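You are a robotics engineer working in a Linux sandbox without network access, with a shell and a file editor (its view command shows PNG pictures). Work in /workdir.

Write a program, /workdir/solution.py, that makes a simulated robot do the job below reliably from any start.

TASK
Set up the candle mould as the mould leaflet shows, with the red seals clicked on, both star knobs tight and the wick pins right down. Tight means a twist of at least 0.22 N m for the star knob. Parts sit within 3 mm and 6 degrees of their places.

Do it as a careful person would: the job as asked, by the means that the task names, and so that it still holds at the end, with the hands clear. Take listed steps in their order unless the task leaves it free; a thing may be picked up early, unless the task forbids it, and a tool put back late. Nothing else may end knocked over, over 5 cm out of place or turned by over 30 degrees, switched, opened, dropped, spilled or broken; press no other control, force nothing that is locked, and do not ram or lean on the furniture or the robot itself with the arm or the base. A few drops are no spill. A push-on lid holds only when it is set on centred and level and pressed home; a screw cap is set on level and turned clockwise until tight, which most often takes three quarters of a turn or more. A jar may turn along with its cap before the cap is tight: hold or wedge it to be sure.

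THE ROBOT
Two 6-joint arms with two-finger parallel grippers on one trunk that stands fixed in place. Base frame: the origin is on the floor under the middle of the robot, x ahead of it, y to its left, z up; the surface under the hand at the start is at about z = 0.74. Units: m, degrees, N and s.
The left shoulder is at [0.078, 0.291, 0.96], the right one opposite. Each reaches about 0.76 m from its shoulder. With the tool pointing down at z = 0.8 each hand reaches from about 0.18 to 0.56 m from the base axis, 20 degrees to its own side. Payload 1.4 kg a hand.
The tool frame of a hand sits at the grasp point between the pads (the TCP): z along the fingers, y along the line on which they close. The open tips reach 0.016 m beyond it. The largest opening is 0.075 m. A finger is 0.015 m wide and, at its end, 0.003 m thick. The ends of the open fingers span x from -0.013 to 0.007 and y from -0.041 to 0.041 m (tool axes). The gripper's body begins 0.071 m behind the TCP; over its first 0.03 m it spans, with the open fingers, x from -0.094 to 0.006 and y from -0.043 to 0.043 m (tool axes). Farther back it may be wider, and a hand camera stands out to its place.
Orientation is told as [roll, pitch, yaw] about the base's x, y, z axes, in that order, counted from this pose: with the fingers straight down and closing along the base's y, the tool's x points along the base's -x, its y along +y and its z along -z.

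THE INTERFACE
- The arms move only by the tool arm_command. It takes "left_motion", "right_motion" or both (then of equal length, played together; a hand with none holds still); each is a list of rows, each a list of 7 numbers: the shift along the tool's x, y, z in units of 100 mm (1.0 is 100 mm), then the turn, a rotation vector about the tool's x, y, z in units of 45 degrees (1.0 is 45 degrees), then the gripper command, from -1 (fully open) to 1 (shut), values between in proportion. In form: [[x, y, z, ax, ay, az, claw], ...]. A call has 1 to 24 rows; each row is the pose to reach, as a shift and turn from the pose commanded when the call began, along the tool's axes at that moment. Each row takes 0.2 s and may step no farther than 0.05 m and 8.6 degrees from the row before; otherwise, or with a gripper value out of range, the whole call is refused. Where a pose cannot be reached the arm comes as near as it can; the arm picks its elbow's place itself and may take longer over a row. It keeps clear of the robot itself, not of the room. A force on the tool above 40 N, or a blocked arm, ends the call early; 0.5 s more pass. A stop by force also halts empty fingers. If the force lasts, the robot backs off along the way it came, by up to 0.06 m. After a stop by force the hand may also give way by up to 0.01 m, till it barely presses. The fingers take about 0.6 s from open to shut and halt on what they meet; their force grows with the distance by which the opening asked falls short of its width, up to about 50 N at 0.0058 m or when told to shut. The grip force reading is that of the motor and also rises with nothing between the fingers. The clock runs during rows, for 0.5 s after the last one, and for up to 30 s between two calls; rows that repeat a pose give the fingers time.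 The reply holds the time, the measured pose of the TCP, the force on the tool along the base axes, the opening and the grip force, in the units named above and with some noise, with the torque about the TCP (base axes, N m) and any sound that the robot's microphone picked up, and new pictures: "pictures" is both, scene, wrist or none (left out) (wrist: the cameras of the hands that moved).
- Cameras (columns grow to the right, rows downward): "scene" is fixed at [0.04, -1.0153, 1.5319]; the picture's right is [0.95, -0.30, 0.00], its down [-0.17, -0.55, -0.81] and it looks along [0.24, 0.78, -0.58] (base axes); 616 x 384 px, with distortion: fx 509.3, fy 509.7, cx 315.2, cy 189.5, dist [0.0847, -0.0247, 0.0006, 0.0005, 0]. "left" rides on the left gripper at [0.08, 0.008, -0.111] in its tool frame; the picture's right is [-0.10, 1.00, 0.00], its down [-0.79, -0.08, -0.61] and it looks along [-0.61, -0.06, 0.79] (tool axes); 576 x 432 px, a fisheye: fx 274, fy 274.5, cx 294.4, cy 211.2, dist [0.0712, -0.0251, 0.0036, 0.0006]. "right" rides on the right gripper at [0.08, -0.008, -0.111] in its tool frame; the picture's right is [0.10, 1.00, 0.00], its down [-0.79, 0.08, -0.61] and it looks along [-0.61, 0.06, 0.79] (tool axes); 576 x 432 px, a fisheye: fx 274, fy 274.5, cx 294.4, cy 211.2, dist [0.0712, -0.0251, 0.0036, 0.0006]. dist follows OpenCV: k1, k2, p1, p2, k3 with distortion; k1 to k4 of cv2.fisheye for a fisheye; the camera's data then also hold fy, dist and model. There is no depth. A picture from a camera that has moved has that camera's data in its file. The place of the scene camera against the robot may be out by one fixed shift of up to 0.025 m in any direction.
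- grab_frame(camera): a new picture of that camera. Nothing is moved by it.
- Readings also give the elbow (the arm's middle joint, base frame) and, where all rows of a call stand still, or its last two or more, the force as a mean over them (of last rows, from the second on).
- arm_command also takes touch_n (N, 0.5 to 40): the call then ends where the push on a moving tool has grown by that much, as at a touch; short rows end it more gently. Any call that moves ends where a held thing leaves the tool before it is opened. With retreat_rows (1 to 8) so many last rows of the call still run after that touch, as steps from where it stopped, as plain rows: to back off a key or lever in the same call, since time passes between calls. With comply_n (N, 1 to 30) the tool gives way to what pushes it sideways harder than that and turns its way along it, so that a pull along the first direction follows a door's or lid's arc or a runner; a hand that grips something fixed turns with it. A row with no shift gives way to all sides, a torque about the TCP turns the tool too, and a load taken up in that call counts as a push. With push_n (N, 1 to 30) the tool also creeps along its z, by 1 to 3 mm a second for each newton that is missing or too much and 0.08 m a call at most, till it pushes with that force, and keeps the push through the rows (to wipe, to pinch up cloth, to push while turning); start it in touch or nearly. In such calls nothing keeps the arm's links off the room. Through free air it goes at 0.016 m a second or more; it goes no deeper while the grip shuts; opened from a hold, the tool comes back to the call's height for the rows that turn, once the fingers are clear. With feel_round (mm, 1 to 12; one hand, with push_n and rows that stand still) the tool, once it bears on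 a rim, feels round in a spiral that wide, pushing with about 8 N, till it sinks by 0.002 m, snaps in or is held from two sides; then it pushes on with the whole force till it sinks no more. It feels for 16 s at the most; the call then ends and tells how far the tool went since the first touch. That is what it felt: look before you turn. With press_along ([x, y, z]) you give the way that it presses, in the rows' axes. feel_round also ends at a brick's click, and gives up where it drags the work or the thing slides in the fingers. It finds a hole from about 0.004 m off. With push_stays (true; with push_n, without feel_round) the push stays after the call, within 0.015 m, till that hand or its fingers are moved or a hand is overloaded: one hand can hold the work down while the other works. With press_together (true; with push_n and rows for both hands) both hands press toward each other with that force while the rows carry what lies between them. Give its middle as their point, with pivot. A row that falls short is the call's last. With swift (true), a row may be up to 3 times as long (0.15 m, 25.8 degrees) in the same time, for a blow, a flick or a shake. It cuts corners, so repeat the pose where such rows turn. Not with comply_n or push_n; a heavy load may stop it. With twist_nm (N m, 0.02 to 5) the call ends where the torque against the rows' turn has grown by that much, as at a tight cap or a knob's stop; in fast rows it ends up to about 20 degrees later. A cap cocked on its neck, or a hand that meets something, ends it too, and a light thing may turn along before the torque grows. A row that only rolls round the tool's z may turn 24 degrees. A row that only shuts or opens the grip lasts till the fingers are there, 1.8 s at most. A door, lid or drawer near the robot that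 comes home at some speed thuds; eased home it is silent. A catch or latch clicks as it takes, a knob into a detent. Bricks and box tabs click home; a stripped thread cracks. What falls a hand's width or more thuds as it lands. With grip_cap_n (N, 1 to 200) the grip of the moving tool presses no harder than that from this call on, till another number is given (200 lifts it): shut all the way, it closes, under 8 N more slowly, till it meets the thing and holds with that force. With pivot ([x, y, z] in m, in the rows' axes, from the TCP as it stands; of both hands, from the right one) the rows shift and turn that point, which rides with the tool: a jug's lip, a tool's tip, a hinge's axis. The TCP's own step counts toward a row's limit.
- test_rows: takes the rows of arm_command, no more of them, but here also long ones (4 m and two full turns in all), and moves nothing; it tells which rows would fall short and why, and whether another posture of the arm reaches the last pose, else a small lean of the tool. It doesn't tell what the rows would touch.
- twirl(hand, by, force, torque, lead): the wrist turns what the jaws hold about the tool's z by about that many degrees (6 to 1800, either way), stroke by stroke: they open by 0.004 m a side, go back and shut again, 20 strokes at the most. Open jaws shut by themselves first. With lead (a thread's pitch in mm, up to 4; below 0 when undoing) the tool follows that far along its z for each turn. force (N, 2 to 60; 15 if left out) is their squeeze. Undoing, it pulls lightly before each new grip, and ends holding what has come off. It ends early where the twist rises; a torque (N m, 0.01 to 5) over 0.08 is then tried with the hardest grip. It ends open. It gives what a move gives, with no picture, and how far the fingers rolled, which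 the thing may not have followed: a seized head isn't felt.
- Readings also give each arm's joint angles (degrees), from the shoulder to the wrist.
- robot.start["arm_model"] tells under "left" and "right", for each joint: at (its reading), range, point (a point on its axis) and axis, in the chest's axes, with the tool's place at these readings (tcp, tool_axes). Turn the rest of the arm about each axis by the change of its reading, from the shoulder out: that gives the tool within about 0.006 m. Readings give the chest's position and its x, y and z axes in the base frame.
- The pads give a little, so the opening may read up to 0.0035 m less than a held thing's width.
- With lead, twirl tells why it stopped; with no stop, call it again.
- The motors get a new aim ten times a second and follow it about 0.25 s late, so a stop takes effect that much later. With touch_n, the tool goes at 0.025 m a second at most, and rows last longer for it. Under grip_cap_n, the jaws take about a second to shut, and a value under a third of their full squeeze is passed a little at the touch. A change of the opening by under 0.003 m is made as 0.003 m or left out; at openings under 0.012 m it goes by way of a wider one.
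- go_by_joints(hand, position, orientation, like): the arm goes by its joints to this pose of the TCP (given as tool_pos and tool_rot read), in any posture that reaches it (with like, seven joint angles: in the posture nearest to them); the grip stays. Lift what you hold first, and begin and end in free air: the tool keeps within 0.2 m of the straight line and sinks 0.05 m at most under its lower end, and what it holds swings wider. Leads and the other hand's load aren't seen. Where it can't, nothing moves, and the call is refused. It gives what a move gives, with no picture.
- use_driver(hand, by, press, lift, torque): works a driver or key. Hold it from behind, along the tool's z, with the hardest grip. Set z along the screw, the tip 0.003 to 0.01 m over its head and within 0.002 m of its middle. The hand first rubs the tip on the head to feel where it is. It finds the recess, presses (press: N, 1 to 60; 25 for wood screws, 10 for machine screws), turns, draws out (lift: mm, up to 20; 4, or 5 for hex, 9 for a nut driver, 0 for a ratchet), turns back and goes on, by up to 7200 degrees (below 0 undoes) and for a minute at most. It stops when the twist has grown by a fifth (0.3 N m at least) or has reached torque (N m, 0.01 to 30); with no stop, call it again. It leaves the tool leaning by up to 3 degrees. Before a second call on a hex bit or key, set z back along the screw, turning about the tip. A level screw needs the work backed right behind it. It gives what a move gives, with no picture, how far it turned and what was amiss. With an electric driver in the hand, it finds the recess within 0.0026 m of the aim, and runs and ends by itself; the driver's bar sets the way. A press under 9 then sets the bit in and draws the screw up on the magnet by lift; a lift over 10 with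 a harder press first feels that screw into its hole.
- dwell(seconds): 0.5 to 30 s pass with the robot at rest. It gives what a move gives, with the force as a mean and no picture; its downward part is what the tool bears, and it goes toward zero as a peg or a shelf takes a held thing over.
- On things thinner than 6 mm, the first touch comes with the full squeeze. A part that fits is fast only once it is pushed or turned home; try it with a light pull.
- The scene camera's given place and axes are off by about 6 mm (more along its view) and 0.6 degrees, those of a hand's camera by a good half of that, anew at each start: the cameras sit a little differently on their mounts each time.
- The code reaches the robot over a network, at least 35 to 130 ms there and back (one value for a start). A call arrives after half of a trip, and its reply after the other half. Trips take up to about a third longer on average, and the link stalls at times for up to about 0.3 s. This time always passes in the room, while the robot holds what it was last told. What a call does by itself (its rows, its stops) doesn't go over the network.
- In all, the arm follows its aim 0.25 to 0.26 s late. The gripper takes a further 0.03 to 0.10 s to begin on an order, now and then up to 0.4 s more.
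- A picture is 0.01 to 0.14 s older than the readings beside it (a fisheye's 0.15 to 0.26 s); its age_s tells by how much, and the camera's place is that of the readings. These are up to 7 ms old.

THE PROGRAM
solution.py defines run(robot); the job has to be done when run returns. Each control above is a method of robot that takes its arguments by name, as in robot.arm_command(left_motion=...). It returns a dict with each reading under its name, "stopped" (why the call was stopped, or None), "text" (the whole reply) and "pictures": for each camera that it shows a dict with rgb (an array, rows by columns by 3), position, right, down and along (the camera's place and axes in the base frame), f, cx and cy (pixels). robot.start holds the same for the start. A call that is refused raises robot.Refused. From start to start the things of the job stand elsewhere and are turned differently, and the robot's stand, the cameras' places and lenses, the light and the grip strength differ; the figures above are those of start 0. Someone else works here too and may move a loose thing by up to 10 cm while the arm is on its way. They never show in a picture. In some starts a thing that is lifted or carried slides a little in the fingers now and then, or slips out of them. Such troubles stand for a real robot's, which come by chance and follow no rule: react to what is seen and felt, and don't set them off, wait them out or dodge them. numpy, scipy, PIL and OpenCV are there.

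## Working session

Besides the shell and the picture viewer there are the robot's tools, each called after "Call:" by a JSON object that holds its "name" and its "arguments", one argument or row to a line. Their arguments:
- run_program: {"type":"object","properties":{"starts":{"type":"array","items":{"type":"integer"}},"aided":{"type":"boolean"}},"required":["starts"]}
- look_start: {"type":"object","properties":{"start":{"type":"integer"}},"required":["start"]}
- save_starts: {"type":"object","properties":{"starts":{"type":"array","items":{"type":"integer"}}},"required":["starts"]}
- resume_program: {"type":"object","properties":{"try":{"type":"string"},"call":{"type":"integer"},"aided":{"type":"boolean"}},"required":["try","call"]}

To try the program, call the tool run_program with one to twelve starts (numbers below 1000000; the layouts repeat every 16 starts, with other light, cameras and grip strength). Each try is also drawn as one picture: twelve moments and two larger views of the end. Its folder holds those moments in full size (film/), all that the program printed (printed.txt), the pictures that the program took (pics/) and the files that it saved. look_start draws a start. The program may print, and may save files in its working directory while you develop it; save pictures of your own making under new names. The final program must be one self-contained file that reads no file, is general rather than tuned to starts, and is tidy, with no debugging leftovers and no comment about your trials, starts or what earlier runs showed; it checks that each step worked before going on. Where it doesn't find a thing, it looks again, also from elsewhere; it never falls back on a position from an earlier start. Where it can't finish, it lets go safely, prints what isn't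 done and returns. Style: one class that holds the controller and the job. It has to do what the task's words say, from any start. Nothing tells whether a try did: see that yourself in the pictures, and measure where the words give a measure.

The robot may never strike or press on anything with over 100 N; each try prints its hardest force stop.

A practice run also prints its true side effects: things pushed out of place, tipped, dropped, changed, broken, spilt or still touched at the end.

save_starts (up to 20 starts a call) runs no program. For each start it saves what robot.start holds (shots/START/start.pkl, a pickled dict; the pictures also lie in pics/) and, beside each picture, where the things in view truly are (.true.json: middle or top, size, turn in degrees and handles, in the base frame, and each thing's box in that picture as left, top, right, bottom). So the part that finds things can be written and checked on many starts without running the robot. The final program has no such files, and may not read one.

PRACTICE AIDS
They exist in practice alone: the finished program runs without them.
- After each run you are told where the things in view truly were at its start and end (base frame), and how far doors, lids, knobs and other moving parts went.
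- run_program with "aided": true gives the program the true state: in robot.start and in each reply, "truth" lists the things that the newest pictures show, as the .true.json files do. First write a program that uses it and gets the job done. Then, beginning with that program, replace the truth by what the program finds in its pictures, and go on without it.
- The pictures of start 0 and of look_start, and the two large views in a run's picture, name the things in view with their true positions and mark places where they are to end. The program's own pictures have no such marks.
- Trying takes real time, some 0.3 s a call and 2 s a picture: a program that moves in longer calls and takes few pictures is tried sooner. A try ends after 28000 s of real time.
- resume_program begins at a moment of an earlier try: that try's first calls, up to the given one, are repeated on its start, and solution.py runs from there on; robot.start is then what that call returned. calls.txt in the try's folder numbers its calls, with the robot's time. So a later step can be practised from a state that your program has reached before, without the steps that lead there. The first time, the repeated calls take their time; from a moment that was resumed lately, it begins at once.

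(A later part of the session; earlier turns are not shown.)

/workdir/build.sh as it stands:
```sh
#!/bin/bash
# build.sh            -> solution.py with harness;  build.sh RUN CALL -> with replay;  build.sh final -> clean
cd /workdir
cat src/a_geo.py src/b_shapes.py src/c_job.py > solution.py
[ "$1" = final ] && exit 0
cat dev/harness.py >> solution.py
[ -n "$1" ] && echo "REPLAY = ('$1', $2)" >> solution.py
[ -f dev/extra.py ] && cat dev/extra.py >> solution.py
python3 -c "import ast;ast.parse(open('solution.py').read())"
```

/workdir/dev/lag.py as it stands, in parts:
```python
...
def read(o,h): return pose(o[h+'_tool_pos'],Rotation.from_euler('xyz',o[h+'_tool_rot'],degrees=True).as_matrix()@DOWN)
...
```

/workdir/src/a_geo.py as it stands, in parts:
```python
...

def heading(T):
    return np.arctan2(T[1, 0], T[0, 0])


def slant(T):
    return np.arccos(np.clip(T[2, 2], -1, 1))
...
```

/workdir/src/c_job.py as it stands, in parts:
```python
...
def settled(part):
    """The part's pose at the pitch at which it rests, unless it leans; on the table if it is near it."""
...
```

```bash
cd /workdir; sed -n 1,470p src/c_job.py
```

```text
# ---------------------------------------------------------------- the controller and the job

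SAFE_HEIGHT = 0.155
OVERSHOOT = 10 * MM
CLEAR = 2.5 * MM
SQUEEZE, PINCH = 60, 12
RETRIES = 5
PATIENCE = 30
TIME_LIMIT = 3600
STROKE = 23
# The twist read at a knob includes the wrist's friction, so both lie well above the 0.22 N m asked for.
TWIST_AIM, TWIST_ENOUGH = 0.42, 0.32
DABS = [np.zeros(3)] + [turn(a * DEG * Z) @ (0.7 * DEG * X) for a in (0, 180, 60, 240, 120, 300)]
FEEDS = np.arange(98, 0, -18) * MM
SLIDES = list(product(np.arange(0, 19, 6) * MM, np.arange(-20, 21, 10) * DEG))
TILTS = range(0, 41, 5)
USUAL_TILT = 15 * DEG
PAD = np.array([-3 * MM, 0, 10 * MM])
# Places to look at, from the base (ahead, toward the arm's own side), and the hand's turn for each.
SURVEY = ((0, 0, 0), (0, -0.03, -70), (0.08, 0.08, -30), (0.02, 0.2, -65), (0.1, 0.27, 0), (-0.04, 0.34, -30),
          (-0.14, 0.22, 10), (-0.14, 0.02, 0), (0, 0.03, 70))
AROUND = [np.array([x, y, 0]) for x in (-0.13, 0, 0.12) for y in (-0.3, -0.18, -0.06, 0.06, 0.18, 0.3)]
SPOTS = sorted(product(np.arange(-3, 4) * 0.05, np.arange(-7, 8) * 0.05), key=np.linalg.norm)
ORDER = (SEAL, TUBE, PLATE, KNOB, BAR, PIN)
MOVABLE = [shape.name for shape in ORDER if shape is not PIN]


def grasp(shape, tilt):
    """The tool's pose on a part: the pads on its axis, across its width, the tips at the shape's `low`."""
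    axes = pointing(90 * DEG if shape.long else 0, tilt)
    height = shape.low + (TIP - PAD[2]) * np.cos(tilt) + (0.0055 - PAD[0]) * np.sin(tilt)
    return pose(height * Z - axes @ PAD, axes)


def core(part):
    return apply(part.pose, part.shape.core)


def toppled(part):
    return slant(part.pose) > 20 * DEG


def on_table(part):
    return apply(part.pose, part.shape.corners)[:, 2].min() < part.shape.rest + 8 * MM


def settled(part):
    """The part's pose at the pitch at which it rests, unless it leans; on the table if it is near it."""
    shape, T = part.shape, part.pose
    change, across = min(shape.pitches - slant(T), key=abs), np.cross(Z, T[:3, 2]) + 1e-9 * X
    if abs(change) < 12 * DEG or not toppled(part):
        T = turned(T, change * across / np.linalg.norm(across), core(part))
    height = apply(T, shape.corners)[:, 2].min() - (0 if toppled(part) else shape.rest)
    return shifted(T, -height * Z) if on_table(part) else T


def displacement(part, start):
    """The shift and level turn that have taken the part from the pose `start` to where it is."""
    now, column = settled(part), 1 if part.shape.long else 2
    a, b = (complex(*T[:2, column]) for T in (start, now))
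    yaw = np.angle(b / a) if abs(a) > 0.3 else 0
    return flat(*apply(now, part.shape.core), yaw) @ pose(-apply(start, part.shape.core))


def gripping(spot, roll, shape, held):
    """The tool's pose at a part that stands at the spot; a hand that is rolled stays higher."""
    return shifted(spot @ pose(axes=turn(roll * Y)), opening(shape) / 2 * abs(roll) * Z) @ inverse(held)


def astride(point, pad, axes, width):
    """The tool's pose with its point `pad` at the point, or just above it; None if the table is in the way."""
    T, corners = pose(point - axes @ pad, axes), hand_corners(width)
    lift = max(0, (0.8 * MM + 0.07 * np.abs(corners[:, 0]) - apply(T, corners)[:, 2]).max())
    return shifted(T, lift * Z) if lift < 4.5 * MM else None


def upright_tilt(held):
    """The tilt of the hand at which the part that it holds is upright."""
    return np.arctan2(-held[0, 2], -held[2, 2])


def reach_down(part, T):
    """How far the fingertips of a hand at T lie below the part's top."""
    return apply(part.pose, part.shape.corners)[:, 2].max() - apply(T, finger_solids(0)[0].corners)[:, 2].min()


def opening(shape, narrow=False):
    return min(shape.width + (8 if narrow else 18) * MM, OPEN)


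def best_fit(fits):
    return max(fits, key=lambda found: found.score * (found.seen > 20))


def matches(found, shape, least):
    """Whether a fit is good enough. A long part that is shifted along itself still matches half of its edges."""
    return found.score > (0.68 if shape.long else least)


def distance(a, b):
    """The level distance between two points."""
    return np.linalg.norm((a - b)[..., :2], axis=-1)


class CandleMould:
    """Drives the two arms and builds the mould. A step that goes wrong raises RuntimeError."""

    def __init__(self, robot):
        self.robot, self.now = robot, robot.start
        self.parts = [Record(shape=BASE, pose=np.eye(4), loose=False)]
        self.clutter, self.tight, self.empty_spots = np.zeros((0, 3)), [], []
        self.oriented, self.doubt, self.clicked = False, None, False
        self.arms = {}
        for hand in SIDE:
            mount = inverse(self.reading(hand)) @ make_view(self.now["pictures"][hand], hand, OPEN).read
            self.arms[hand] = Record(aim=self.reading(hand), width=OPEN, mount=mount, eye=mount, errors=np.zeros(18),
                                     sights=[], local=np.eye(4), parked=False,
                                     load=None, pickup=None, gripped=None, held=None, tip=None)

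    # ------------------------------------------------------------ where the hands are

    def reading(self, hand):
        turn_read = Rotation.from_euler("xyz", self.now[hand + "_tool_rot"], degrees=True)
        return pose(self.now[hand + "_tool_pos"], turn_read.as_matrix() @ DOWN)

    def tool(self, hand, read=None):
        arm = self.arms[hand]
        return arm.local @ hand_pose(hand, arm.errors, joints(hand, self.reading(hand) if read is None else read))

    def angles(self, hand, T):
        arm = self.arms[hand]
        return hand_angles(hand, arm.errors, inverse(arm.local) @ T)

    def ease(self, hand, T):
        return slack(hand, self.angles(hand, T))

    def shoulder(self, hand):
        return apply(twist(self.arms[hand].errors[:6]) @ inverse(ROUGH_MOULD), arm_root(hand))

    # ------------------------------------------------------------ moving

    def command(self, hand, aims, **options):
        """One call with a row for each of the poses, which are as the robot reads them."""
        arm = self.arms[hand]
        claw = float(np.clip(1 - 2 * arm.width / OPEN, -1, 1))
        steps = [untwist(inverse(arm.aim) @ T) for T in aims]
        rows = [[*(step[:3] / 0.1).tolist(), *(step[3:] / (45 * DEG)).tolist(), claw] for step in steps]
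        try:
            self.now = self.robot.arm_command(**{hand + "_motion": rows}, **options)
        except self.robot.Refused as refusal:
            raise RuntimeError(f"a move was refused: {refusal}") from refusal
        arm.aim, arm.parked, self.clicked = aims[-1], False, self.clicked or bool(self.now.get("heard"))
        if self.now["stopped"] or "push_n" in options or self.lag(hand) > 12 * MM:
            arm.aim = self.reading(hand)
        return not self.now["stopped"]

    def lag(self, hand):
        return np.linalg.norm((self.reading(hand) - self.arms[hand].aim)[:3, 3])

    def move(self, hand, path, step=35 * MM, **options):
        """Follow the poses; False if the robot stopped or fell short on the way."""
        arm = self.arms[hand]
        aims = [arm.aim]
        for T in path:
            start, end = aims[-1], forward(hand, self.angles(hand, T))
            change = untwist(inverse(start) @ end)
            count = int(max(np.linalg.norm(change[:3]) / step, np.linalg.norm(change[3:]) / (8 * DEG))) + 1
            aims += [blend(start, end, (i + 1) / count) for i in range(count)]
        return all(arm.aim is aims[i - 1] and self.command(hand, aims[i:i + 24], **options) for i in range(1, len(aims), 24))

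    def go(self, hand, *path, **options):
        if not self.move(hand, path, **options):
            raise RuntimeError(f"the {hand} arm did not arrive: {self.now['stopped'] or 'it fell short'}")

    def catch_up(self, hand):
        """In free air, take most of the joints' lag as lasting, so that the next move makes up for it."""
        arm = self.arms[hand]
        arm.aim = blend(arm.aim, self.reading(hand), 0.6 if self.lag(hand) < 4 * MM else 1)

    def grip(self, hand, width, **options):
        arm = self.arms[hand]
        arm.width = width
        self.command(hand, [arm.aim] * 2, **options)
        return self.now[hand + "_gripper_width"]

    def press(self, hand, force, rows, **options):
        """Press straight down with the force."""
        along = (self.tool(hand)[:3, :3].T @ -Z).tolist()
        self.command(hand, [self.arms[hand].aim] * rows, push_n=force, press_along=along, **options)

    # ------------------------------------------------------------ planning

    def obstacles(self, without=None):
        carried = [arm.load for arm in self.arms.values()] + [without]
        return np.vstack([self.clutter] + [apply(part.pose, part.shape.points) for part in self.parts
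                                           if not any(part is other for other in carried)])

    def bulk(self, width, shape=None, held=None):
        """The solids of a hand and of what it holds, each with its pose on the tool."""
        return [(hand_solids(width) + CAMERA_BODY, np.eye(4))] + ([(shape.solids, held)] if shape else [])

    def lowest(self, T, bulk):
        return min(apply(T @ place, body.corners)[:, 2].min() for solids, place in bulk for body in solids)

    def room(self, T, bulk, points):
        """The distance from the hand to the points that stand higher than its lowest corner."""
        points = points[(points[:, 2] > self.lowest(T, bulk) - MM) & (np.abs(points - T[:3, 3]).max(1) < 0.22)]
        return min(clearance(apply(inverse(T @ place), points), solids) for solids, place in bulk)

    def leaned(self, hand, T, bulk=None, about=None):
        """T leaned outward as far as the arm needs to reach it, and lifted clear if a bulk is given."""
        about = T[:3, 3] if about is None else about
        axis = np.cross(about - self.shoulder(hand), Z)
        for lean in np.arange(0, 61, 3) * DEG:
            P = turned(T, lean * axis / np.linalg.norm(axis), about)
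            if bulk:
                P = shifted(P, max(0, SAFE_HEIGHT - self.lowest(P, bulk)) * Z)
            if self.ease(hand, P) > min(lean, 3 * DEG):
                return P
        return None

    def ascent(self, hand, T, bulk):
        """The way straight up from T to the height at which the hand travels."""
        climb = SAFE_HEIGHT - self.lowest(T, bulk)
        path = [self.leaned(hand, shifted(T, up * Z)) for up in np.arange(0.03, climb - 0.01, 0.03)]
        return path + [self.leaned(hand, T, bulk)]

    def travel(self, hand, goal):
        """Go up, across and down to the goal, clear of all that is known."""
        arm = self.arms[hand]
        arm.local = np.eye(4)
        self.catch_up(hand)
        bulk = self.bulk(self.now[hand + "_gripper_width"], arm.load and arm.load.shape, arm.held)
        up, down = ([T for T in self.ascent(hand, end, bulk) if T is not None] or [end] for end in (self.tool(hand), goal))
        start, end = self.angles(hand, up[-1]), self.angles(hand, down[-1])
        count = int(np.abs(end - start).max() / (7 * DEG)) + 1
        across, points = [], self.obstacles()
        for share in np.arange(1, count) / count:
            T = hand_pose(hand, arm.errors, start + share * (end - start))
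            choices = (self.leaned(hand, shifted(T, lift * Z), bulk) for lift in np.arange(0, 0.13, 0.02))
            across.append(next((P for P in choices if P is not None and self.room(P, bulk, points) > 15 * MM), T))
        self.go(hand, *up, *across, *down[::-1], goal)

    def make_way(self, hand):
        """Park the other hand at its own side."""
        other = next(name for name in SIDE if name != hand)
        if not self.arms[other].parked:
            self.park(other)

    def park(self, hand):
        outward = SIDE[hand] * 50 * DEG
        rest = pose(arm_root(hand) + turn(outward * Z) @ (0.22, 0, 0.06), pointing(outward, 15 * DEG))
        self.travel(hand, hand_pose(hand, self.arms[hand].errors, joints(hand, rest)))
        self.arms[hand].parked = True

    def strain(self, hand, poses, width):
        """How awkward the tool poses are for the arm; inf if one is out of reach."""
        angles = [self.angles(hand, T) for T in poses]
        ease = min(slack(hand, q, width) for q in angles) / DEG
        return max(0, 15 - ease) ** 2 / 10 + 4 * max(0, 6 - ease) + 2 * abs(angles[0][5]) if ease > 0 else np.inf

    def elbow_room(self, hand, T, shape, points, narrow):
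        """The least room that the hand has at T and on its way up, open or shut."""
        bulk = self.bulk(opening(shape, narrow)) + [(finger_solids(round(shape.width / MM) - 4), np.eye(4))]
        path, points = [T, *self.ascent(hand, T, bulk)], points[np.abs(points - T[:3, 3])[:, :2].max(1) < 0.25]
        return -np.inf if any(P is None for P in path) else min(self.room(P, bulk, points) for P in path)

    def crowding(self, hand, T, shape, points):
        """How tight it is for the hand at T; inf if it would touch something, even when barely open."""
        room, needed = self.elbow_room(hand, T, shape, points, False), -1.5 * MM if self.arms[hand].load else CLEAR
        cost = max(0, 16 - room / MM) ** 2 / 5 + 15 * (clearance(apply(inverse(T), points), LINE_OF_SIGHT) < 0)
        if room > needed:
            return cost
        return cost + 40 if room > -6 * MM and self.elbow_room(hand, T, shape, points, True) > needed else np.inf

    def span(self, hand, T, part):
        """How far to open the fingers round the part, with the tool at T."""
        return opening(part.shape, self.elbow_room(hand, T, part.shape, self.obstacles(without=part), False) < CLEAR)

    def cheapest(self, part, options, lift):
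        """The option that costs least, once the strain and the crowding at its tool poses are added."""
        points, best = self.obstacles(without=part), Record(cost=np.inf)
        for option in options:
            poses = [shifted(T, up * Z) for T in option.tools for up in (0, lift)]
            option.cost += self.strain(option.hand, poses, opening(part.shape))
        for option in sorted(options, key=lambda option: option.cost):
            if option.cost < best.cost:
                option.cost += sum(self.crowding(option.hand, T, part.shape, points) for T in option.tools)
                best = option if option.cost < best.cost else best
        return best

    def best_turn(self, hand, part, place, held, seating):
        """Of the part's like turns at the place, the one that suits the hand best.

        To reach a long part on the table, the hand may also be rolled about the part's length.
        """
        shape = part.shape
        spots = [place @ flat(0, 0, 0, yaw * DEG) for yaw in range(0, 360, 180 if shape.long else 15)]
        rolls = [a * DEG for a in range(-12, 13, 4) if abs(a) * shape.width < 0.25] if shape.long and not seating else [0]
        options = [Record(cost=3 * abs(roll) / DEG, hand=hand, part=part, pose=spot, roll=roll,
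                          tools=[gripping(spot, roll, shape, held)]) for spot, roll in product(spots, rolls)]
        return self.cheapest(part, options, shape.gap + OVERSHOOT if seating else shape.rise)

    def ways(self, part, place, seating=False):
        """For each hand and tilt of the grasp, the best turn of the part at the place."""
        return {(hand, tilt): self.best_turn(hand, part, place, inverse(grasp(part.shape, tilt * DEG)), seating)
                for hand in SIDE for tilt in TILTS}

    def link(self, part, start, goal, end):
        """The best hand and grasp that serve both where the part is and at the goal."""
        cost, key = min((start[key].cost + end[key].cost + key[1], key) for key in start)
        return Record(cost=cost, part=part, pick=start[key], goal=goal)

    def plan(self, shape, goals):
        """Which loose part goes next to which goal, and how, so that the rest suit each other too."""
        parts = [part for part in self.known(shape) if part.loose and not toppled(part)]
        starts = [self.ways(part, settled(part)) for part in parts]
        ends = [self.ways(parts[0], goal, seating=True) for goal in goals]
        choices = [[self.link(part, start, goals[i], ends[i]) for part, start, i in zip(parts, starts, order)]
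                   for order in permutations(range(len(goals)))]
        best = min(choices, key=lambda plans: sum(min(plan.cost, 1000) for plan in plans))
        return min(best, key=lambda plan: plan.cost)

    def free_places(self, part, yaws):
        """Where the part can be set down on the table, standing or lying; the nearest to the mould first."""
        shape, points = part.shape, self.obstacles(without=part)[:, :2]
        extent = np.max([np.abs(apply(lying(shape, pitch), shape.corners)[:, :2]).max(0) for pitch in shape.pitches], axis=0)
        places = [flat(*spot, 0, yaw * DEG) for spot, yaw in product(SPOTS, yaws)]
        return [T for T in places if (np.abs((points - T[:2, 3]) @ T[:2, :2]) > extent + 20 * MM).any(1).all()]

    def detour(self, part, goal):
        """A plan to a free place from which the part can be brought to the goal, if there is one."""
        start, end = self.ways(part, settled(part)), self.ways(part, goal, seating=True)
        if min(way.cost for way in start.values()) == np.inf:
            return None
        for place in self.free_places(part, range(0, 180, 45 if part.shape.long else 180))[:40]:
            between = self.ways(part, place, seating=True)
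            plan = self.link(part, start, place, between)
            if plan.cost + self.link(part, between, goal, end).cost < np.inf:
                return plan
        return None

    def pick_fallen(self, part, hands=tuple(SIDE)):
        """The best grasp across a fallen part; the nearer it is to the usual one, the less is left to turn."""
        shape, start, options = part.shape, settled(part), []
        level = turn(np.arctan2(start[1, 2], start[0, 2]) * Z) @ turn(slant(start) * Y)
        ends, alongs = ((0, np.pi), (0, -22 * MM, 22 * MM)) if shape is TUBE else ([0], [0])
        for end, along, back in product(ends, alongs, (0, 3.5 * MM)):
            T = turned(start, end * level[:, 1], apply(start, shape.core))
            for spin, tilt in product(range(0, 360, 15), range(-160, 161, 4)):
                axes = level @ turn(end * Y) @ pointing(spin * DEG, tilt * DEG)
                tool = astride(apply(T, shape.core + along * Z), PAD + back * Z, axes, opening(shape))
                cost = 2 * abs(tilt - USUAL_TILT / 2 / DEG) + 50 * abs(axes[2, 1]) + (abs(along) + 5 * back) / MM
                options += [Record(cost=cost, hand=hand, part=part, pose=T, roll=0, tools=[tool])
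                            for hand in hands if tool is not None]
        return self.cheapest(part, options, shape.rise)

    def landing(self, hand, pitches):
        """Where to set the held part down, at the lowest of the pitches that the hand's tilt allows.

        The hand also needs room there for the next grasp.
        """
        part, held = self.arms[hand].load, self.arms[hand].held
        shape, options, places = part.shape, [], self.free_places(part, range(0, 360, 30))
        costs = [30 * np.linalg.norm(T[:2, 3]) + 25 * (distance(T[:3, 3], core(part)) < 0.15) for T in places]
        upright = upright_tilt(held)
        for pitch, way, share in product(pitches, (1, -1), (0, 0.5, 1, -0.5, -1)):
            off = share * shape.fallen.leeway if shape.fallen and (pitch or shape is not PIN) else 0
            tilts = [upright - way * (pitch + off), -way * 31 * DEG if pitch else USUAL_TILT]
            point, pad = apply(lying(shape, pitch), shape.core), apply(held, shape.core)
            tools = [astride(point, pad, pointing(90 * DEG if shape.long else 0, tilt), 0) for tilt in tilts]
            if all(T is not None for T in tools) and (off or not share) and (pitch or way > 0):
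                options += [Record(cost=(3 * pitch + 2 * abs(off)) / DEG + cost, hand=hand, pitch=pitch,
                                   tools=[place @ T for T in tools]) for place, cost in zip(places, costs)]
        return self.cheapest(part, options, 20 * MM)

    # ------------------------------------------------------------ looking

    def look(self, hand):
        """A picture from the hand's camera, once the hand is at rest."""
        arm = self.arms[hand]
        for _ in range(4):
            before = self.reading(hand)
            self.command(hand, [arm.aim], pictures="wrist")
            if np.linalg.norm((self.reading(hand) - before)[:3, 3]) < 0.7 * MM:
                break
        view = make_view(self.now["pictures"][hand], hand, self.now[hand + "_gripper_width"])
        view.angles = joints(hand, self.reading(hand))
        return self.place_view(view)

    def place_view(self, view):
        arm = self.arms[view.hand]
        view.tool = arm.local @ hand_pose(view.hand, arm.errors, view.angles)
        view.camera = view.tool @ arm.eye
        view.held = [(arm.load.shape.solids, view.tool @ arm.held, 1.5 * MM)] if arm.load else []
        return view

    def blockers(self, without):
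        carried = [arm.load for arm in self.arms.values()] + [without]
        return [(part.shape.solids, part.pose, 0.7 * MM) for part in self.parts
                if not any(part is other for other in carried)]

    def learn(self, view, found):
        """Take a sight of the base into the arm's calibration."""
        arm = self.arms[view.hand]
        play = JOINT_PLAY * np.r_[np.cross(self.shoulder(view.hand), Z), Z]
        weights = np.linalg.cholesky(np.linalg.inv(found.covariance + np.diag(ARM_SCATTER ** 2) + np.outer(play, play))).T
        arm.sights.append(Record(angles=view.angles, camera=inverse(found.pose) @ view.camera, weights=weights))
        arm.errors = calibrate(view.hand, arm.errors, arm.eye, arm.sights)

    def take_bearing(self, view):
        """Correct the hand's pose, for the work at this spot, by the uppermost long part of the mould."""
        arm = self.arms[view.hand]
        arm.local = np.eye(4)
        guide = max((part for part in self.parts if part.shape.long and not part.loose), key=lambda part: part.pose[2, 3])
        narrow, wide = (fit([self.place_view(view)], guide.shape, guide.pose, sigma, None, reaches, self.blockers(guide))
                        for sigma, reaches in ((spread(1.5, 1, 0.25, 0.3), NEAR), (spread(3, 1.5, 0.3, 1), FAR)))
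        found = wide if wide.score > narrow.score + 0.03 else narrow
        if found.score < 0.35 and found.seen > 120:
            self.oriented = False
            raise RuntimeError("the mould is not where it was")
        if found.score > 0.5 and found.seen > 60:
            camera = guide.pose @ inverse(found.pose) @ view.camera
            if guide.shape is BASE:
                self.learn(view, found)
            arm.local = camera @ inverse(self.place_view(view).camera)
        self.place_view(view)

    def viewpoint(self, hand, target, swing, height=0.21):
        """A tool pose that shows the target; the hand is turned by swing from the arm's own direction."""
        toward = target - self.shoulder(hand)
        yaw = np.arctan2(toward[1], toward[0]) + swing
        T = pose(target + turn(yaw * Z) @ (-0.02, 0, height), pointing(yaw))
        return self.leaned(hand, T, self.bulk(OPEN), about=target)

    def tour(self, hand):
        """Pictures of the arm's side of the table; those that show the base also calibrate the arm."""
        arm, views, mould = self.arms[hand], [], assembly(self.parts)
        arm.sights = []
        self.make_way(hand)
        self.grip(hand, OPEN)
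        for x, y, swing in SURVEY:
            T = self.viewpoint(hand, np.array([x, SIDE[hand] * y, 0]), SIDE[hand] * swing * DEG)
            if T is None:
                continue
            self.travel(hand, T)
            views.append(self.look(hand))
            places = search(views[-1:], BASE.face, (-0.2, 0.2, -0.3, 0.3), 1) if len(arm.sights) < 3 else []
            found = best_fit(fit(views[-1:], mould, guess, spread(12, 12, 3, 3), None, FAR) for guess in places + [np.eye(4)])
            if found.score > 0.55 and found.seen > 150:
                self.learn(views[-1], found)
        if len(arm.sights) < 4:
            raise RuntimeError(f"the {hand} hand does not see the mould base")
        arm.eye = find_fingertips(views, arm.mount)
        arm.errors = calibrate(hand, arm.errors, arm.eye, arm.sights)
        return [self.place_view(view) for view in views]

    def measure(self, views, shape, guess, sigma, part=None, reaches=NEAR):
        """Fit a shape to the views that are nearest to the guess."""
        about = pose(apply(guess, shape.core))
        views = sorted(views, key=lambda view: np.linalg.norm((view.camera - about)[:3, 3]))[:6]
        spins = (-20, 0, 20) if shape is KNOB and abs(guess[2, 2]) > 0.9 else (0,)
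        return best_fit(fit(views, shape, guess @ flat(0, 0, 0, spin * DEG), sigma, about, reaches, self.blockers(part))
                        for spin in spins)

    def known(self, shape):
        return [part for part in self.parts if part.shape is shape]
```

```bash
cd /workdir; sed -n 470,944p src/c_job.py
```

```text
    def missing(self, shape):
        return (1 if shape is STAND else len(shape.places)) - len(self.known(shape))

    def vacant(self, shape):
        seated = [part.pose for part in self.known(shape) if not part.loose]
        return [place for place in shape.places if all(abs(T[1, 3] - place[1, 3]) > 20 * MM for T in seated)]

    def find(self, views, shape, area):
        """Add the missing parts of a shape to those known, as far as the views show them."""
        if shape is PIN:
            guesses = [stand.pose @ flat(0, y * MM, PIN.rest) for stand in self.known(STAND) for y in (-23.5, 23.5)]
        else:
            guesses = search(views, shape.face, area, 4)
        if shape is next((other for other in ORDER if self.vacant(other)), None):
            guesses += self.vacant(shape)
        fits = [self.measure(views, shape, guess, spread(4, 2, 0.3, 8)) for guess in guesses]
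        if self.doubt and self.doubt.shape is shape:
            fits.append(self.measure(views, shape, self.doubt.pose, spread(4, 4, 5, 8), None, WIDE))
        if shape.fallen and self.oriented:
            taken = np.vstack([self.clutter, *map(core, self.known(shape))])
            spots = [spot for spot in search(views, shape.fallen.face, area, 16)
                     if distance(taken, spot[:3, 3]).min(initial=1) > 10 * MM]
            fits += [self.measure(views, shape, guess, spread(5, 5, 4, 10), None, WIDE)
                     for spot in spots[:4] for guess in fallen_poses(shape, spot)]
        for found in sorted(fits, key=lambda found: (0.5 - found.score) * found.seen):
            new = Record(shape=shape, pose=found.pose, loose=True)
            apart = all(np.linalg.norm(core(part) - core(new)) > (28 if part.shape is shape is SEAL else 18) * MM
                        for part in self.parts if part.loose or part.shape is shape)
            refuted = sum(np.linalg.norm(spot - core(new)) < 12 * MM for spot in self.empty_spots)
            if self.missing(shape) and apart and found.score > 0.5 + 0.07 * refuted and found.seen > 40:
                self.parts.append(new)

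    def follow(self, views, part):
        """Measure a loose part anew; False if the views show that it is not where it was."""
        sigma = spread(3, 1 if on_table(part) else 2, 0.3 if on_table(part) and not toppled(part) else 3, 4)
        found = self.measure(views, part.shape, settled(part), sigma, part, WIDE)
        if found.seen > 20 and matches(found, part.shape, 0.45):
            part.pose = found.pose
        return found.seen <= 20 or matches(found, part.shape, 0.45)

    def review(self, views, spot):
        """Forget the part in doubt and the loose parts near the spot that have left their places; find the missing."""
        gone = [part for part in self.parts if part.loose and (
            part is self.doubt or distance(core(part), spot) < 0.15 and not self.follow(views, part))]
        self.parts = [part for part in self.parts if not any(part is other for other in gone)]
        for shape in (STAND, *ORDER):
            if self.missing(shape):
                self.find(views, shape, WORK_AREA + spot[1] * np.array([0, 0, 1, 1]))

    def survey(self):
        """Calibrate both arms against the mould where it stands, and find the loose parts."""
        self.parts = [part for part in self.parts if not part.loose]
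        views = self.tour("right") + self.tour("left")
        self.review(views, np.zeros(3))
        self.clutter, self.oriented, self.doubt = find_clutter(views, self.parts), True, None

    def seek(self, shape, spot):
        """Look from several sides at the spot, then at others, till all parts of the shape are known.

        A part that turns up far from where the hand looks stays in doubt, for a closer look.
        """
        known = self.known(shape)
        for target in [spot * (1, 1, 0), *sorted(AROUND, key=lambda other: np.linalg.norm(other - spot))]:
            hand = min(SIDE, key=lambda hand: np.linalg.norm(target - self.shoulder(hand)))
            self.make_way(hand)
            self.grip(hand, OPEN)
            views = []
            for T in [self.viewpoint(hand, target, swing * DEG) for swing in (-55, 0, 55)]:
                if T is not None:
                    self.travel(hand, T)
                    views.append(self.look(hand))
            if views:
                self.review(views, target)
            if not self.missing(shape):
                new = [part for part in self.known(shape) if not any(part is other for other in known)]
                self.doubt = next((part for part in new if distance(core(part), target) > 0.07), None)
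                return
        raise LookupError(f"a {shape.name} is not to be found")

    # ------------------------------------------------------------ taking and bringing

    def holds(self, hand):
        squeezed = self.now[hand + "_gripper_width"] > 2 * MM and self.now[hand + "_finger_force"] > 5
        return squeezed and self.arms[hand].load is not None

    def fit_load(self, view):
        """Fit the held part where it was gripped; if that fits badly, also where it may have slid to."""
        arm, others = self.arms[view.hand], self.blockers(None)
        shape = squashed(SEAL, view.width) if arm.load.shape is SEAL else arm.load.shape
        pads, gripped = view.tool @ pose(PAD), view.tool @ arm.gripped
        sigma = np.array([1.5 * MM, 0.6 * MM, 1.5 * MM, 0.7 * DEG, 2 * DEG, 1 * DEG])
        found = best_fit(fit([view], shape, gripped, sigma, pads, reaches, others, view.tool @ arm.held)
                         for reaches in (WIDE, NEAR))
        if matches(found, shape, 0.6):
            return found
        guesses = [shifted(turned(gripped, swing * pads[:3, 1], pads[:3, 3]), -drop * Z) for drop, swing in SLIDES]
        slid = best_fit(fit([view], shape, guess, 2 * sigma, pads, WIDE, others) for guess in guesses)
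        if slid.score < max(0.55, found.score + 0.2):
            return found
        arm.gripped, arm.tip = inverse(view.tool) @ slid.pose, None
        return slid

    def measure_load(self, view, tip_shows=False):
        """Measure how the part sits in the fingers, unless something hides it."""
        arm = self.arms[view.hand]
        shape, view.held = arm.load.shape, []
        found = self.fit_load(view)
        if not self.holds(view.hand) or found.seen > 20 and not matches(found, shape, 0.33):
            raise RuntimeError(f"the {shape.name} does not show in the fingers")
        if tip_shows:
            arm.tip = find_pin_tip(view, found.pose)
            arm.gripped = arm.held = inverse(view.tool) @ pin_toward(view, view.tool @ arm.gripped, arm.tip)
            found = self.fit_load(view)
        if found.seen > 20:
            arm.held = inverse(view.tool) @ (found.pose if arm.tip is None else pin_toward(view, found.pose, arm.tip))
        self.place_view(view)

    def take(self, pick):
        """Pick the part up as planned."""
        hand, arm, part, shape = pick.hand, self.arms[pick.hand], pick.part, pick.part.shape
        self.doubt, part.pose = part, pick.pose
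        self.make_way(hand)
        self.travel(hand, self.ascent(hand, shifted(pick.tools[0], 30 * MM * Z), self.bulk(opening(shape)))[-1])
        self.grip(hand, self.span(hand, pick.tools[0], part))
        for _ in range(2):
            if not self.follow([self.look(hand)], part):
                self.empty_spots.append(core(part))
                raise RuntimeError(f"the {shape.name} is not where it was")
            T = displacement(part, pick.pose) @ pick.tools[0]
            if self.ease(hand, T) < -1 * DEG:
                raise RuntimeError(f"the {shape.name} is out of this grasp's reach")
            self.catch_up(hand)
            self.go(hand, *self.descent(hand, shifted(T, (reach_down(part, T) + 12 * MM) * Z)), step=20 * MM)
        self.go(hand, shifted(T, 4 * MM * Z), step=5 * MM, touch_n=12)
        self.catch_up(hand)
        self.go(hand, T, step=2 * MM)
        if not 0.7 * shape.width < self.grip(hand, 0, grip_cap_n=SQUEEZE) < shape.width + 3 * MM:
            raise RuntimeError(f"the fingers missed the {shape.name}")
        arm.load, arm.pickup, arm.tip = part, T, None
        arm.gripped = arm.held = inverse(self.tool(hand)) @ settled(part) @ pose(axes=turn(pick.roll * Y))
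        self.go(hand, shifted(T, (shape.rise if on_table(part) or toppled(part) else shape.gap) * Z), step=6 * MM)
        if not toppled(part):
            self.measure_load(self.look(hand))

    def descent(self, hand, T):
        """The way straight down to T from the hand's height."""
        arm = self.arms[hand]
        path = self.ascent(hand, T, self.bulk(arm.width))[::-1]
        return [P for P in path if P is not None and P[2, 3] < self.tool(hand)[2, 3] - 10 * MM] + [T]

    def bring(self, hand, goal):
        """Press the held part into its goal, anew if it catches; gives the goal as the part is turned."""
        arm, shape = self.arms[hand], self.arms[hand].load.shape
        best = self.best_turn(hand, arm.load, goal, arm.held, True)
        if best.cost == np.inf:
            raise RuntimeError(f"the {shape.name} sits too far askew in the fingers")
        goal = best.pose
        near, high = (shifted(goal, (shape.gap + more) * Z) for more in (0, OVERSHOOT))
        first = self.tip_spot(hand, high) if shape is PIN else high
        self.travel(hand, first @ inverse(arm.held))
        for _ in range(3 * RETRIES if shape is PIN or shape is SEAL else RETRIES):
            self.line_up(hand, first, 3 * MM if shape is PIN else np.inf, shape is PIN)
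            self.steer(hand, near)
            self.line_up(hand, near, 0.7 * MM)
            if self.thread(hand, goal) if shape is PIN else self.seat(hand, goal):
                return goal
            self.go(hand, high @ inverse(arm.held), first @ inverse(arm.held), step=5 * MM)
        raise RuntimeError(f"the {shape.name} does not go into its place")

    def tip_spot(self, hand, high):
        """A place beside `high` where the held pin's tip shows against the bar's plain top, clear of the hole."""
        arm = self.arms[hand]
        toward = (high @ inverse(arm.held) @ arm.eye - high)[:3, 3]
        return shifted(high, 14 * MM * (toward / toward[2] - Z) + np.copysign(10 * MM, toward[1]) * Y)

    def seat(self, hand, goal):
        """Lower the held part and press it home; False if it catches on the way, or if a seal doesn't click."""
        shape, self.clicked = self.arms[hand].load.shape, False
        if not self.lower(hand, goal, shape.proud):
            return False
        self.press(hand, shape.push, 12 if shape is SEAL else 6)
        return self.clicked or shape is not SEAL

    def thread(self, hand, goal):
        """Feed the pin through the bar in stages that make up for the arm's drift, dab its tip round the hole
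        in its seal till it sinks in, and press it home; False if it is not right down.

        A pin that is held too low for the fingers to clear the bar is left hanging there, to be taken anew.
        """
        for height in FEEDS:
            if not self.lower(hand, shifted(goal, height * Z), 5 * MM):
                return False
            self.catch_up(hand)
        if self.lowest(goal @ inverse(self.arms[hand].held), self.bulk(PIN.width)) < BAR_TOP + 0.5 * MM:
            return True
        for swing in DABS:
            place = turned(goal, swing, apply(goal, PIN.low * Z))
            self.steer(hand, shifted(place, 7 * MM * Z))
            if self.lower(hand, place, PIN.proud):
                break
        self.press(hand, PIN.push, 6)
        return (self.load_pose(hand) - goal)[2, 3] < 0.5 * MM

    def steer(self, hand, place):
        self.catch_up(hand)
        self.go(hand, place @ inverse(self.arms[hand].held), step=3 * MM)

    def line_up(self, hand, place, within, tip_shows=False):
        """Look and correct till the held part is at the place."""
        arm = self.arms[hand]
        for attempt in range(5):
            if attempt:
                self.steer(hand, place)
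            view = self.look(hand)
            self.take_bearing(view)
            self.measure_load(view, tip_shows)
            miss = untwist(inverse(place) @ view.tool @ arm.held)
            if np.linalg.norm(miss[3:5]) > 12 * DEG:
                raise RuntimeError(f"the {arm.load.shape.name} has turned in the fingers")
            if max(np.linalg.norm(miss[:2]), abs(miss[2]) / 4, np.abs(miss[3:]).max() * 0.07) < within:
                return

    def load_pose(self, hand):
        return self.tool(hand) @ self.arms[hand].held

    def lower(self, hand, place, within):
        """Lower the held part till it meets something, just below the place at most; True if it ends within
        that height of the place. Friction can pass for a touch, so it is tried twice."""
        for _ in range(2):
            self.move(hand, [shifted(place, -2 * MM * Z) @ inverse(self.arms[hand].held)], step=3 * MM, touch_n=5)
            if (self.load_pose(hand) - place)[2, 3] < within:
                return True
        return False

    def release(self, hand):
        """Let go without pressing, and rise till the fingers are clear of the part."""
        arm = self.arms[hand]
        for _ in range(6):
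            force = self.now[hand + "_wrist_force"][2]
            if force > 8:
                self.command(hand, [shifted(arm.aim, (force - 4) / 2 * MM * Z)])
        part = arm.load
        part.pose, arm.load = self.load_pose(hand), None
        self.grip(hand, self.span(hand, self.tool(hand), part))
        T = self.tool(hand)
        self.go(hand, shifted(T, (reach_down(part, T) + 16 * MM) * Z), step=10 * MM)
        arm.aim = self.reading(hand)
        return part

    def touch_down(self, hand, T):
        """Lower the held part onto the table, toward the tool pose T; a pin is left free to turn in the fingers."""
        arm = self.arms[hand]
        depth = self.lowest(T, self.bulk(0, arm.load.shape, arm.held))
        self.travel(hand, shifted(T, (20 * MM - depth) * Z))
        if arm.load.shape is PIN:
            self.grip(hand, 0, grip_cap_n=PINCH)
        self.catch_up(hand)
        for _ in range(2):
            self.move(hand, [shifted(T, -3 * MM * Z)], step=3 * MM, touch_n=4)

    def put_down(self, hand, best=None):
        """Set the held part down: as planned, else at a free place, else where it was taken from."""
        arm = self.arms[hand]
        if best is None or best.cost == np.inf:
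            best = self.landing(hand, PIN.pitches[1:] if arm.load.shape is PIN else arm.load.shape.pitches)
        self.touch_down(hand, best.tools[0] if best.cost < np.inf else arm.pickup)
        self.release(hand)

    def swivel(self, hand, start, end):
        """Stand the held pin on its tip, and turn the hand about the pin's head from one tool pose to the other."""
        arm = self.arms[hand]
        self.touch_down(hand, start)
        pin, T = self.load_pose(hand), self.tool(hand)
        sink = (T - start)[2, 3] * Z - 6 * MM * Z
        self.go(hand, *[shifted(blend(start, end, share), sink) for share in np.linspace(0, 1.12, 22)])
        self.grip(hand, 0, grip_cap_n=SQUEEZE)
        T = self.tool(hand)
        arm.gripped = arm.held = inverse(T) @ shifted(pin, apply(T @ arm.held - pin, PIN.core))
        self.go(hand, shifted(T, 25 * MM * Z), step=6 * MM)
        self.measure_load(self.look(hand), tip_shows=True)

    def check(self, hand, part, goal):
        """See that the part sits at its goal; a second look is from a little higher."""
        limits = np.array([2.5, 2.5, 1.3 if part.shape is PIN else 3]) * MM
        for _ in range(2):
            view = self.look(hand)
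            self.take_bearing(view)
            found = self.measure([view], part.shape, goal, spread(0.6, 3, 2, 2), part, WIDE[1:])
            miss = np.abs(apply(found.pose - goal, part.shape.core))
            shows = matches(found, part.shape, 0.4 if part.shape is KNOB else 0.62)
            if shows and (miss < limits).all() and slant(found.pose) < 4.5 * DEG:
                part.pose, part.loose = goal, False
                return
            higher = self.leaned(hand, shifted(view.tool, 20 * MM * Z))
            if higher is not None:
                self.move(hand, [higher])
        if part.loose:
            part.pose = found.pose
        raise RuntimeError(f"the {part.shape.name} does not sit right")

    # ------------------------------------------------------------ the star knobs

    def sweep(self, hand, tilt, knob):
        """The longest run of tool poses, clockwise round the post, through which the hand can turn the knob."""
        bulk, points = self.bulk(opening(KNOB)), self.obstacles(without=knob)
        poses = [knob.pose @ flat(0, 0, 4 * MM, -yaw) @ grasp(KNOB, tilt) for yaw in np.arange(0, 360, 7.5) * DEG]
        free = [self.ease(hand, T) > 4 * DEG and self.room(T, bulk, points) > 3 * MM for T in poses]
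        runs = [[T for _, T in run] for ok, run in groupby(zip(free * 2, poses * 2), key=lambda pair: pair[0]) if ok]
        longest = max(runs, key=len, default=[])
        return longest[max(0, len(longest) - STROKE) // 2:][:STROKE]

    def fit_knob(self, knob):
        """Screw the knob down stroke by stroke, with the hand and grasp that give the longest strokes."""
        goal = knob.pose = flat(*knob.pose[:2, 3], KNOB_DOWN)
        sweeps = {(other, tilt): self.sweep(other, tilt * DEG, knob) for other in SIDE for tilt in TILTS}
        hand, tilt = max(sweeps, key=lambda key: len(sweeps[key]) - key[1] / 4 - 2 * self.arms[key[0]].parked)
        arc, above = sweeps[hand, tilt], 30 * MM * Z
        if len(arc) < 5:
            raise RuntimeError("no hand has room to turn the star knob")
        self.make_way(hand)
        self.travel(hand, shifted(arc[0], above))
        self.grip(hand, opening(KNOB))
        self.take_bearing(self.look(hand))
        self.catch_up(hand)
        self.go(hand, arc[0], step=5 * MM)
        down = tight = False
        for _ in range(STROKE * 20 // len(arc)):
            if self.grip(hand, 0, grip_cap_n=SQUEEZE if down else 35) < KNOB.width - 10 * MM:
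                raise RuntimeError("the fingers missed the star knob")
            if down:
                tight = self.tighten(hand, arc)
            down = not down and not self.move(hand, arc[1:], twist_nm=0.2)
            self.grip(hand, opening(KNOB))
            if tight:
                break
            at = np.argmin([np.linalg.norm(T - self.tool(hand)) for T in arc])
            self.go(hand, *arc[at::-1])
        self.go(hand, shifted(self.tool(hand), above), step=10 * MM)
        if not tight:
            raise RuntimeError("the star knob does not come tight")
        self.check(hand, knob, goal)
        self.tight.append(knob)

    def tighten(self, hand, arc):
        """Turn on in small steps while the twist is read; True if the knob has borne enough."""
        torques, borne = [0.0], 0.0
        for T in [blend(A, B, share) for A, B in zip(arc[:8], arc[1:]) for share in (0.5, 1)]:
            self.go(hand, T, T)
            torques.append(self.now[hand + "_ft_torque"][2])
            borne = max(borne, min(torques[-2:]))
            if borne > TWIST_AIM:
                break
        return borne > TWIST_ENOUGH

    # ------------------------------------------------------------ the job

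    def fit_part(self, hand, goal):
        goal = self.bring(hand, goal)
        self.check(hand, self.release(hand), goal)
        self.doubt = None

    def install(self, shape):
        """Put one part of this kind in its place, or to where it can be grasped better."""
        plan = self.plan(shape, self.vacant(shape))
        if plan.cost < np.inf:
            self.take(plan.pick)
            self.fit_part(plan.pick.hand, plan.goal)
        elif step := self.detour(plan.part, plan.goal):
            hand = step.pick.hand
            self.take(step.pick)
            best = self.best_turn(hand, step.part, step.goal, self.arms[hand].held, True)
            self.put_down(hand, best if shape is not PIN else None)
        else:
            self.make_room(plan.part)

    def turn_over(self, part):
        """Set a fallen part down nearer to upright, or to where it can be grasped better."""
        pick = self.pick_fallen(part)
        if pick.cost == np.inf:
            return self.make_room(part)
        self.take(pick)
        return self.put_down(pick.hand)

    def right_pin(self, pin):
        """A fallen pin can't be stood up, so a hand that can also fit it rights it in the fingers."""
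        held = inverse(grasp(PIN, USUAL_TILT))
        ends = [self.best_turn(hand, pin, goal, held, True) for hand in SIDE for goal in self.vacant(PIN)]
        end = min(ends, key=lambda end: end.cost)
        pick = self.pick_fallen(pin, [end.hand] if end.cost < np.inf else [])
        if pick.cost == np.inf:
            return self.turn_over(pin)
        self.take(pick)
        stand = self.landing(pick.hand, [0])
        if stand.cost == np.inf:
            return self.put_down(pick.hand)
        self.swivel(pick.hand, *stand.tools)
        return self.fit_part(pick.hand, end.pose)

    def make_room(self, part):
        """Move the nearest loose part away from one that no hand can get at."""
        others = [other for other in self.parts if other.loose and other is not part and other.shape.name in MOVABLE]
        gaps = [distance(apply(other.pose, other.shape.points), core(part)).min() for other in others]
        for other in [others[i] for i in np.argsort(gaps) if gaps[i] < 0.1]:
            picks = [self.pick_fallen(other)] if toppled(other) else self.ways(other, settled(other)).values()
            pick = min(picks, key=lambda pick: pick.cost)
            if pick.cost < np.inf:
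                self.take(pick)
                return self.put_down(pick.hand)
        raise LookupError(f"no hand can get at the {part.shape.name}")

    def free_hands(self):
        """Set down what a hand still holds, and open the fingers."""
        for hand, arm in self.arms.items():
            if self.holds(hand):
                self.put_down(hand)
            elif arm.load:
                arm.load.pose, arm.load = flat(*self.tool(hand)[:2, 3]), None
            if arm.width == 0:
                self.grip(hand, min(self.now[hand + "_gripper_width"] + 16 * MM, OPEN))

    def advance(self):
        """Take the next step that the state of the job calls for."""
        shape = next((shape for shape in ORDER if self.vacant(shape)), None)
        loose = [part for part in self.known(shape) if part.loose]
        if not self.oriented:
            self.survey()
        elif self.doubt:
            self.seek(self.doubt.shape, core(self.doubt))
        elif not self.vacant(KNOB) and len(self.tight) < len(POSTS):
            self.fit_knob(self.known(KNOB)[len(self.tight)])
        elif self.missing(shape):
            self.seek(shape, np.zeros(3))
        elif not all(map(toppled, loose)):
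            self.install(shape)
        elif shape is PIN:
            self.right_pin(loose[0])
        else:
            self.turn_over(loose[0])

    def undone(self):
        counts = [(len(self.vacant(shape)), f"{shape.name} to fit") for shape in ORDER]
        counts.append((len(POSTS) - len(self.tight), "star knob to tighten"))
        return ", ".join(f"{count} x {what}" for count, what in counts if count)

    def withdraw(self):
        """Let go of everything, and take both hands out of the way."""
        self.free_hands()
        for hand, arm in self.arms.items():
            if not arm.parked:
                self.park(hand)

    def run(self):
        states = []
        while self.undone() and states.count(self.undone()) < PATIENCE and self.now["clock"] < TIME_LIMIT:
            states.append(self.undone())
            try:
                self.free_hands()
                self.advance()
            except RuntimeError as trouble:
                print(f"Trying again: {trouble}.")
            except LookupError as trouble:
                print(f"Giving up: {trouble}.")
                break
        for _ in range(RETRIES):
            try:
                self.withdraw()
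                break
            except RuntimeError as trouble:
                print(f"While withdrawing: {trouble}.")
        print(f"Not done: {self.undone()}." if self.undone() else "The candle mould is set up.")


def run(robot):
    CandleMould(robot).run()
```

```bash
cd /workdir; ./build.sh final; python3 -m pyflakes solution.py 2>&1 | head; python3 - <<'E'
import ast,re
src=open('solution.py').read()
t=ast.parse(src)
names=[]
for n in ast.walk(t):
    if isinstance(n,(ast.FunctionDef,ast.ClassDef)): names.append(n.name)
for n in t.body:
    if isinstance(n,ast.Assign):
        for tg in n.targets:
            for m in ast.walk(tg):
                if isinstance(m,ast.Name): names.append(m.id)
for nm in sorted(set(names)):
    if len(re.findall(r'\b'+nm+r'\b',src))<2: print('unused',nm)
print(max(len(l) for l in src.splitlines()), len(src.splitlines()))
E
grep -n "open(\|truth\|pickle\|import " solution.py; md5sum solution.py; cp solution.py dev/solution_final_v8.py
```

```text
python3.13: No module named pyflakes
unused __init__
unused heading
126 1714
8:from functools import lru_cache
9:from itertools import groupby, permutations, product
10:from types import SimpleNamespace as Record
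12:import cv2
13:import numpy as np
14:from scipy.optimize import least_squares
15:from scipy.spatial import ConvexHull
16:from scipy.spatial.transform import Rotation
8270f5b638b81237835d9b70501c3c8f  solution.py
```

```bash
cd /workdir; grep -n "heading(" src/*.py dev/harness.py | head; python3 - <<'E'
p='src/a_geo.py'; s=open(p).read()
s=s.replace('''def heading(T):
    return np.arctan2(T[1, 0], T[0, 0])


''','')
open(p,'w').write(s)
p='src/c_job.py'; s=open(p).read()
s=s.replace('''    now, column = settled(part), 1 if part.shape.long else 2
    a, b = (complex(*T[:2, column]) for T in (start, now))''','''    now, axis = settled(part), 1 if part.shape.long else 2
    a, b = (complex(*T[:2, axis]) for T in (start, now))''')
open(p,'w').write(s)
E
grep -n "heading" dev/harness.py | head -3
./build.sh final; python3 -c "import solution; print('ok')"; cp solution.py dev/solution_final_v8.py; rm -rf __pycache__
```

```text
src/a_geo.py:73:def heading(T):
ok
```

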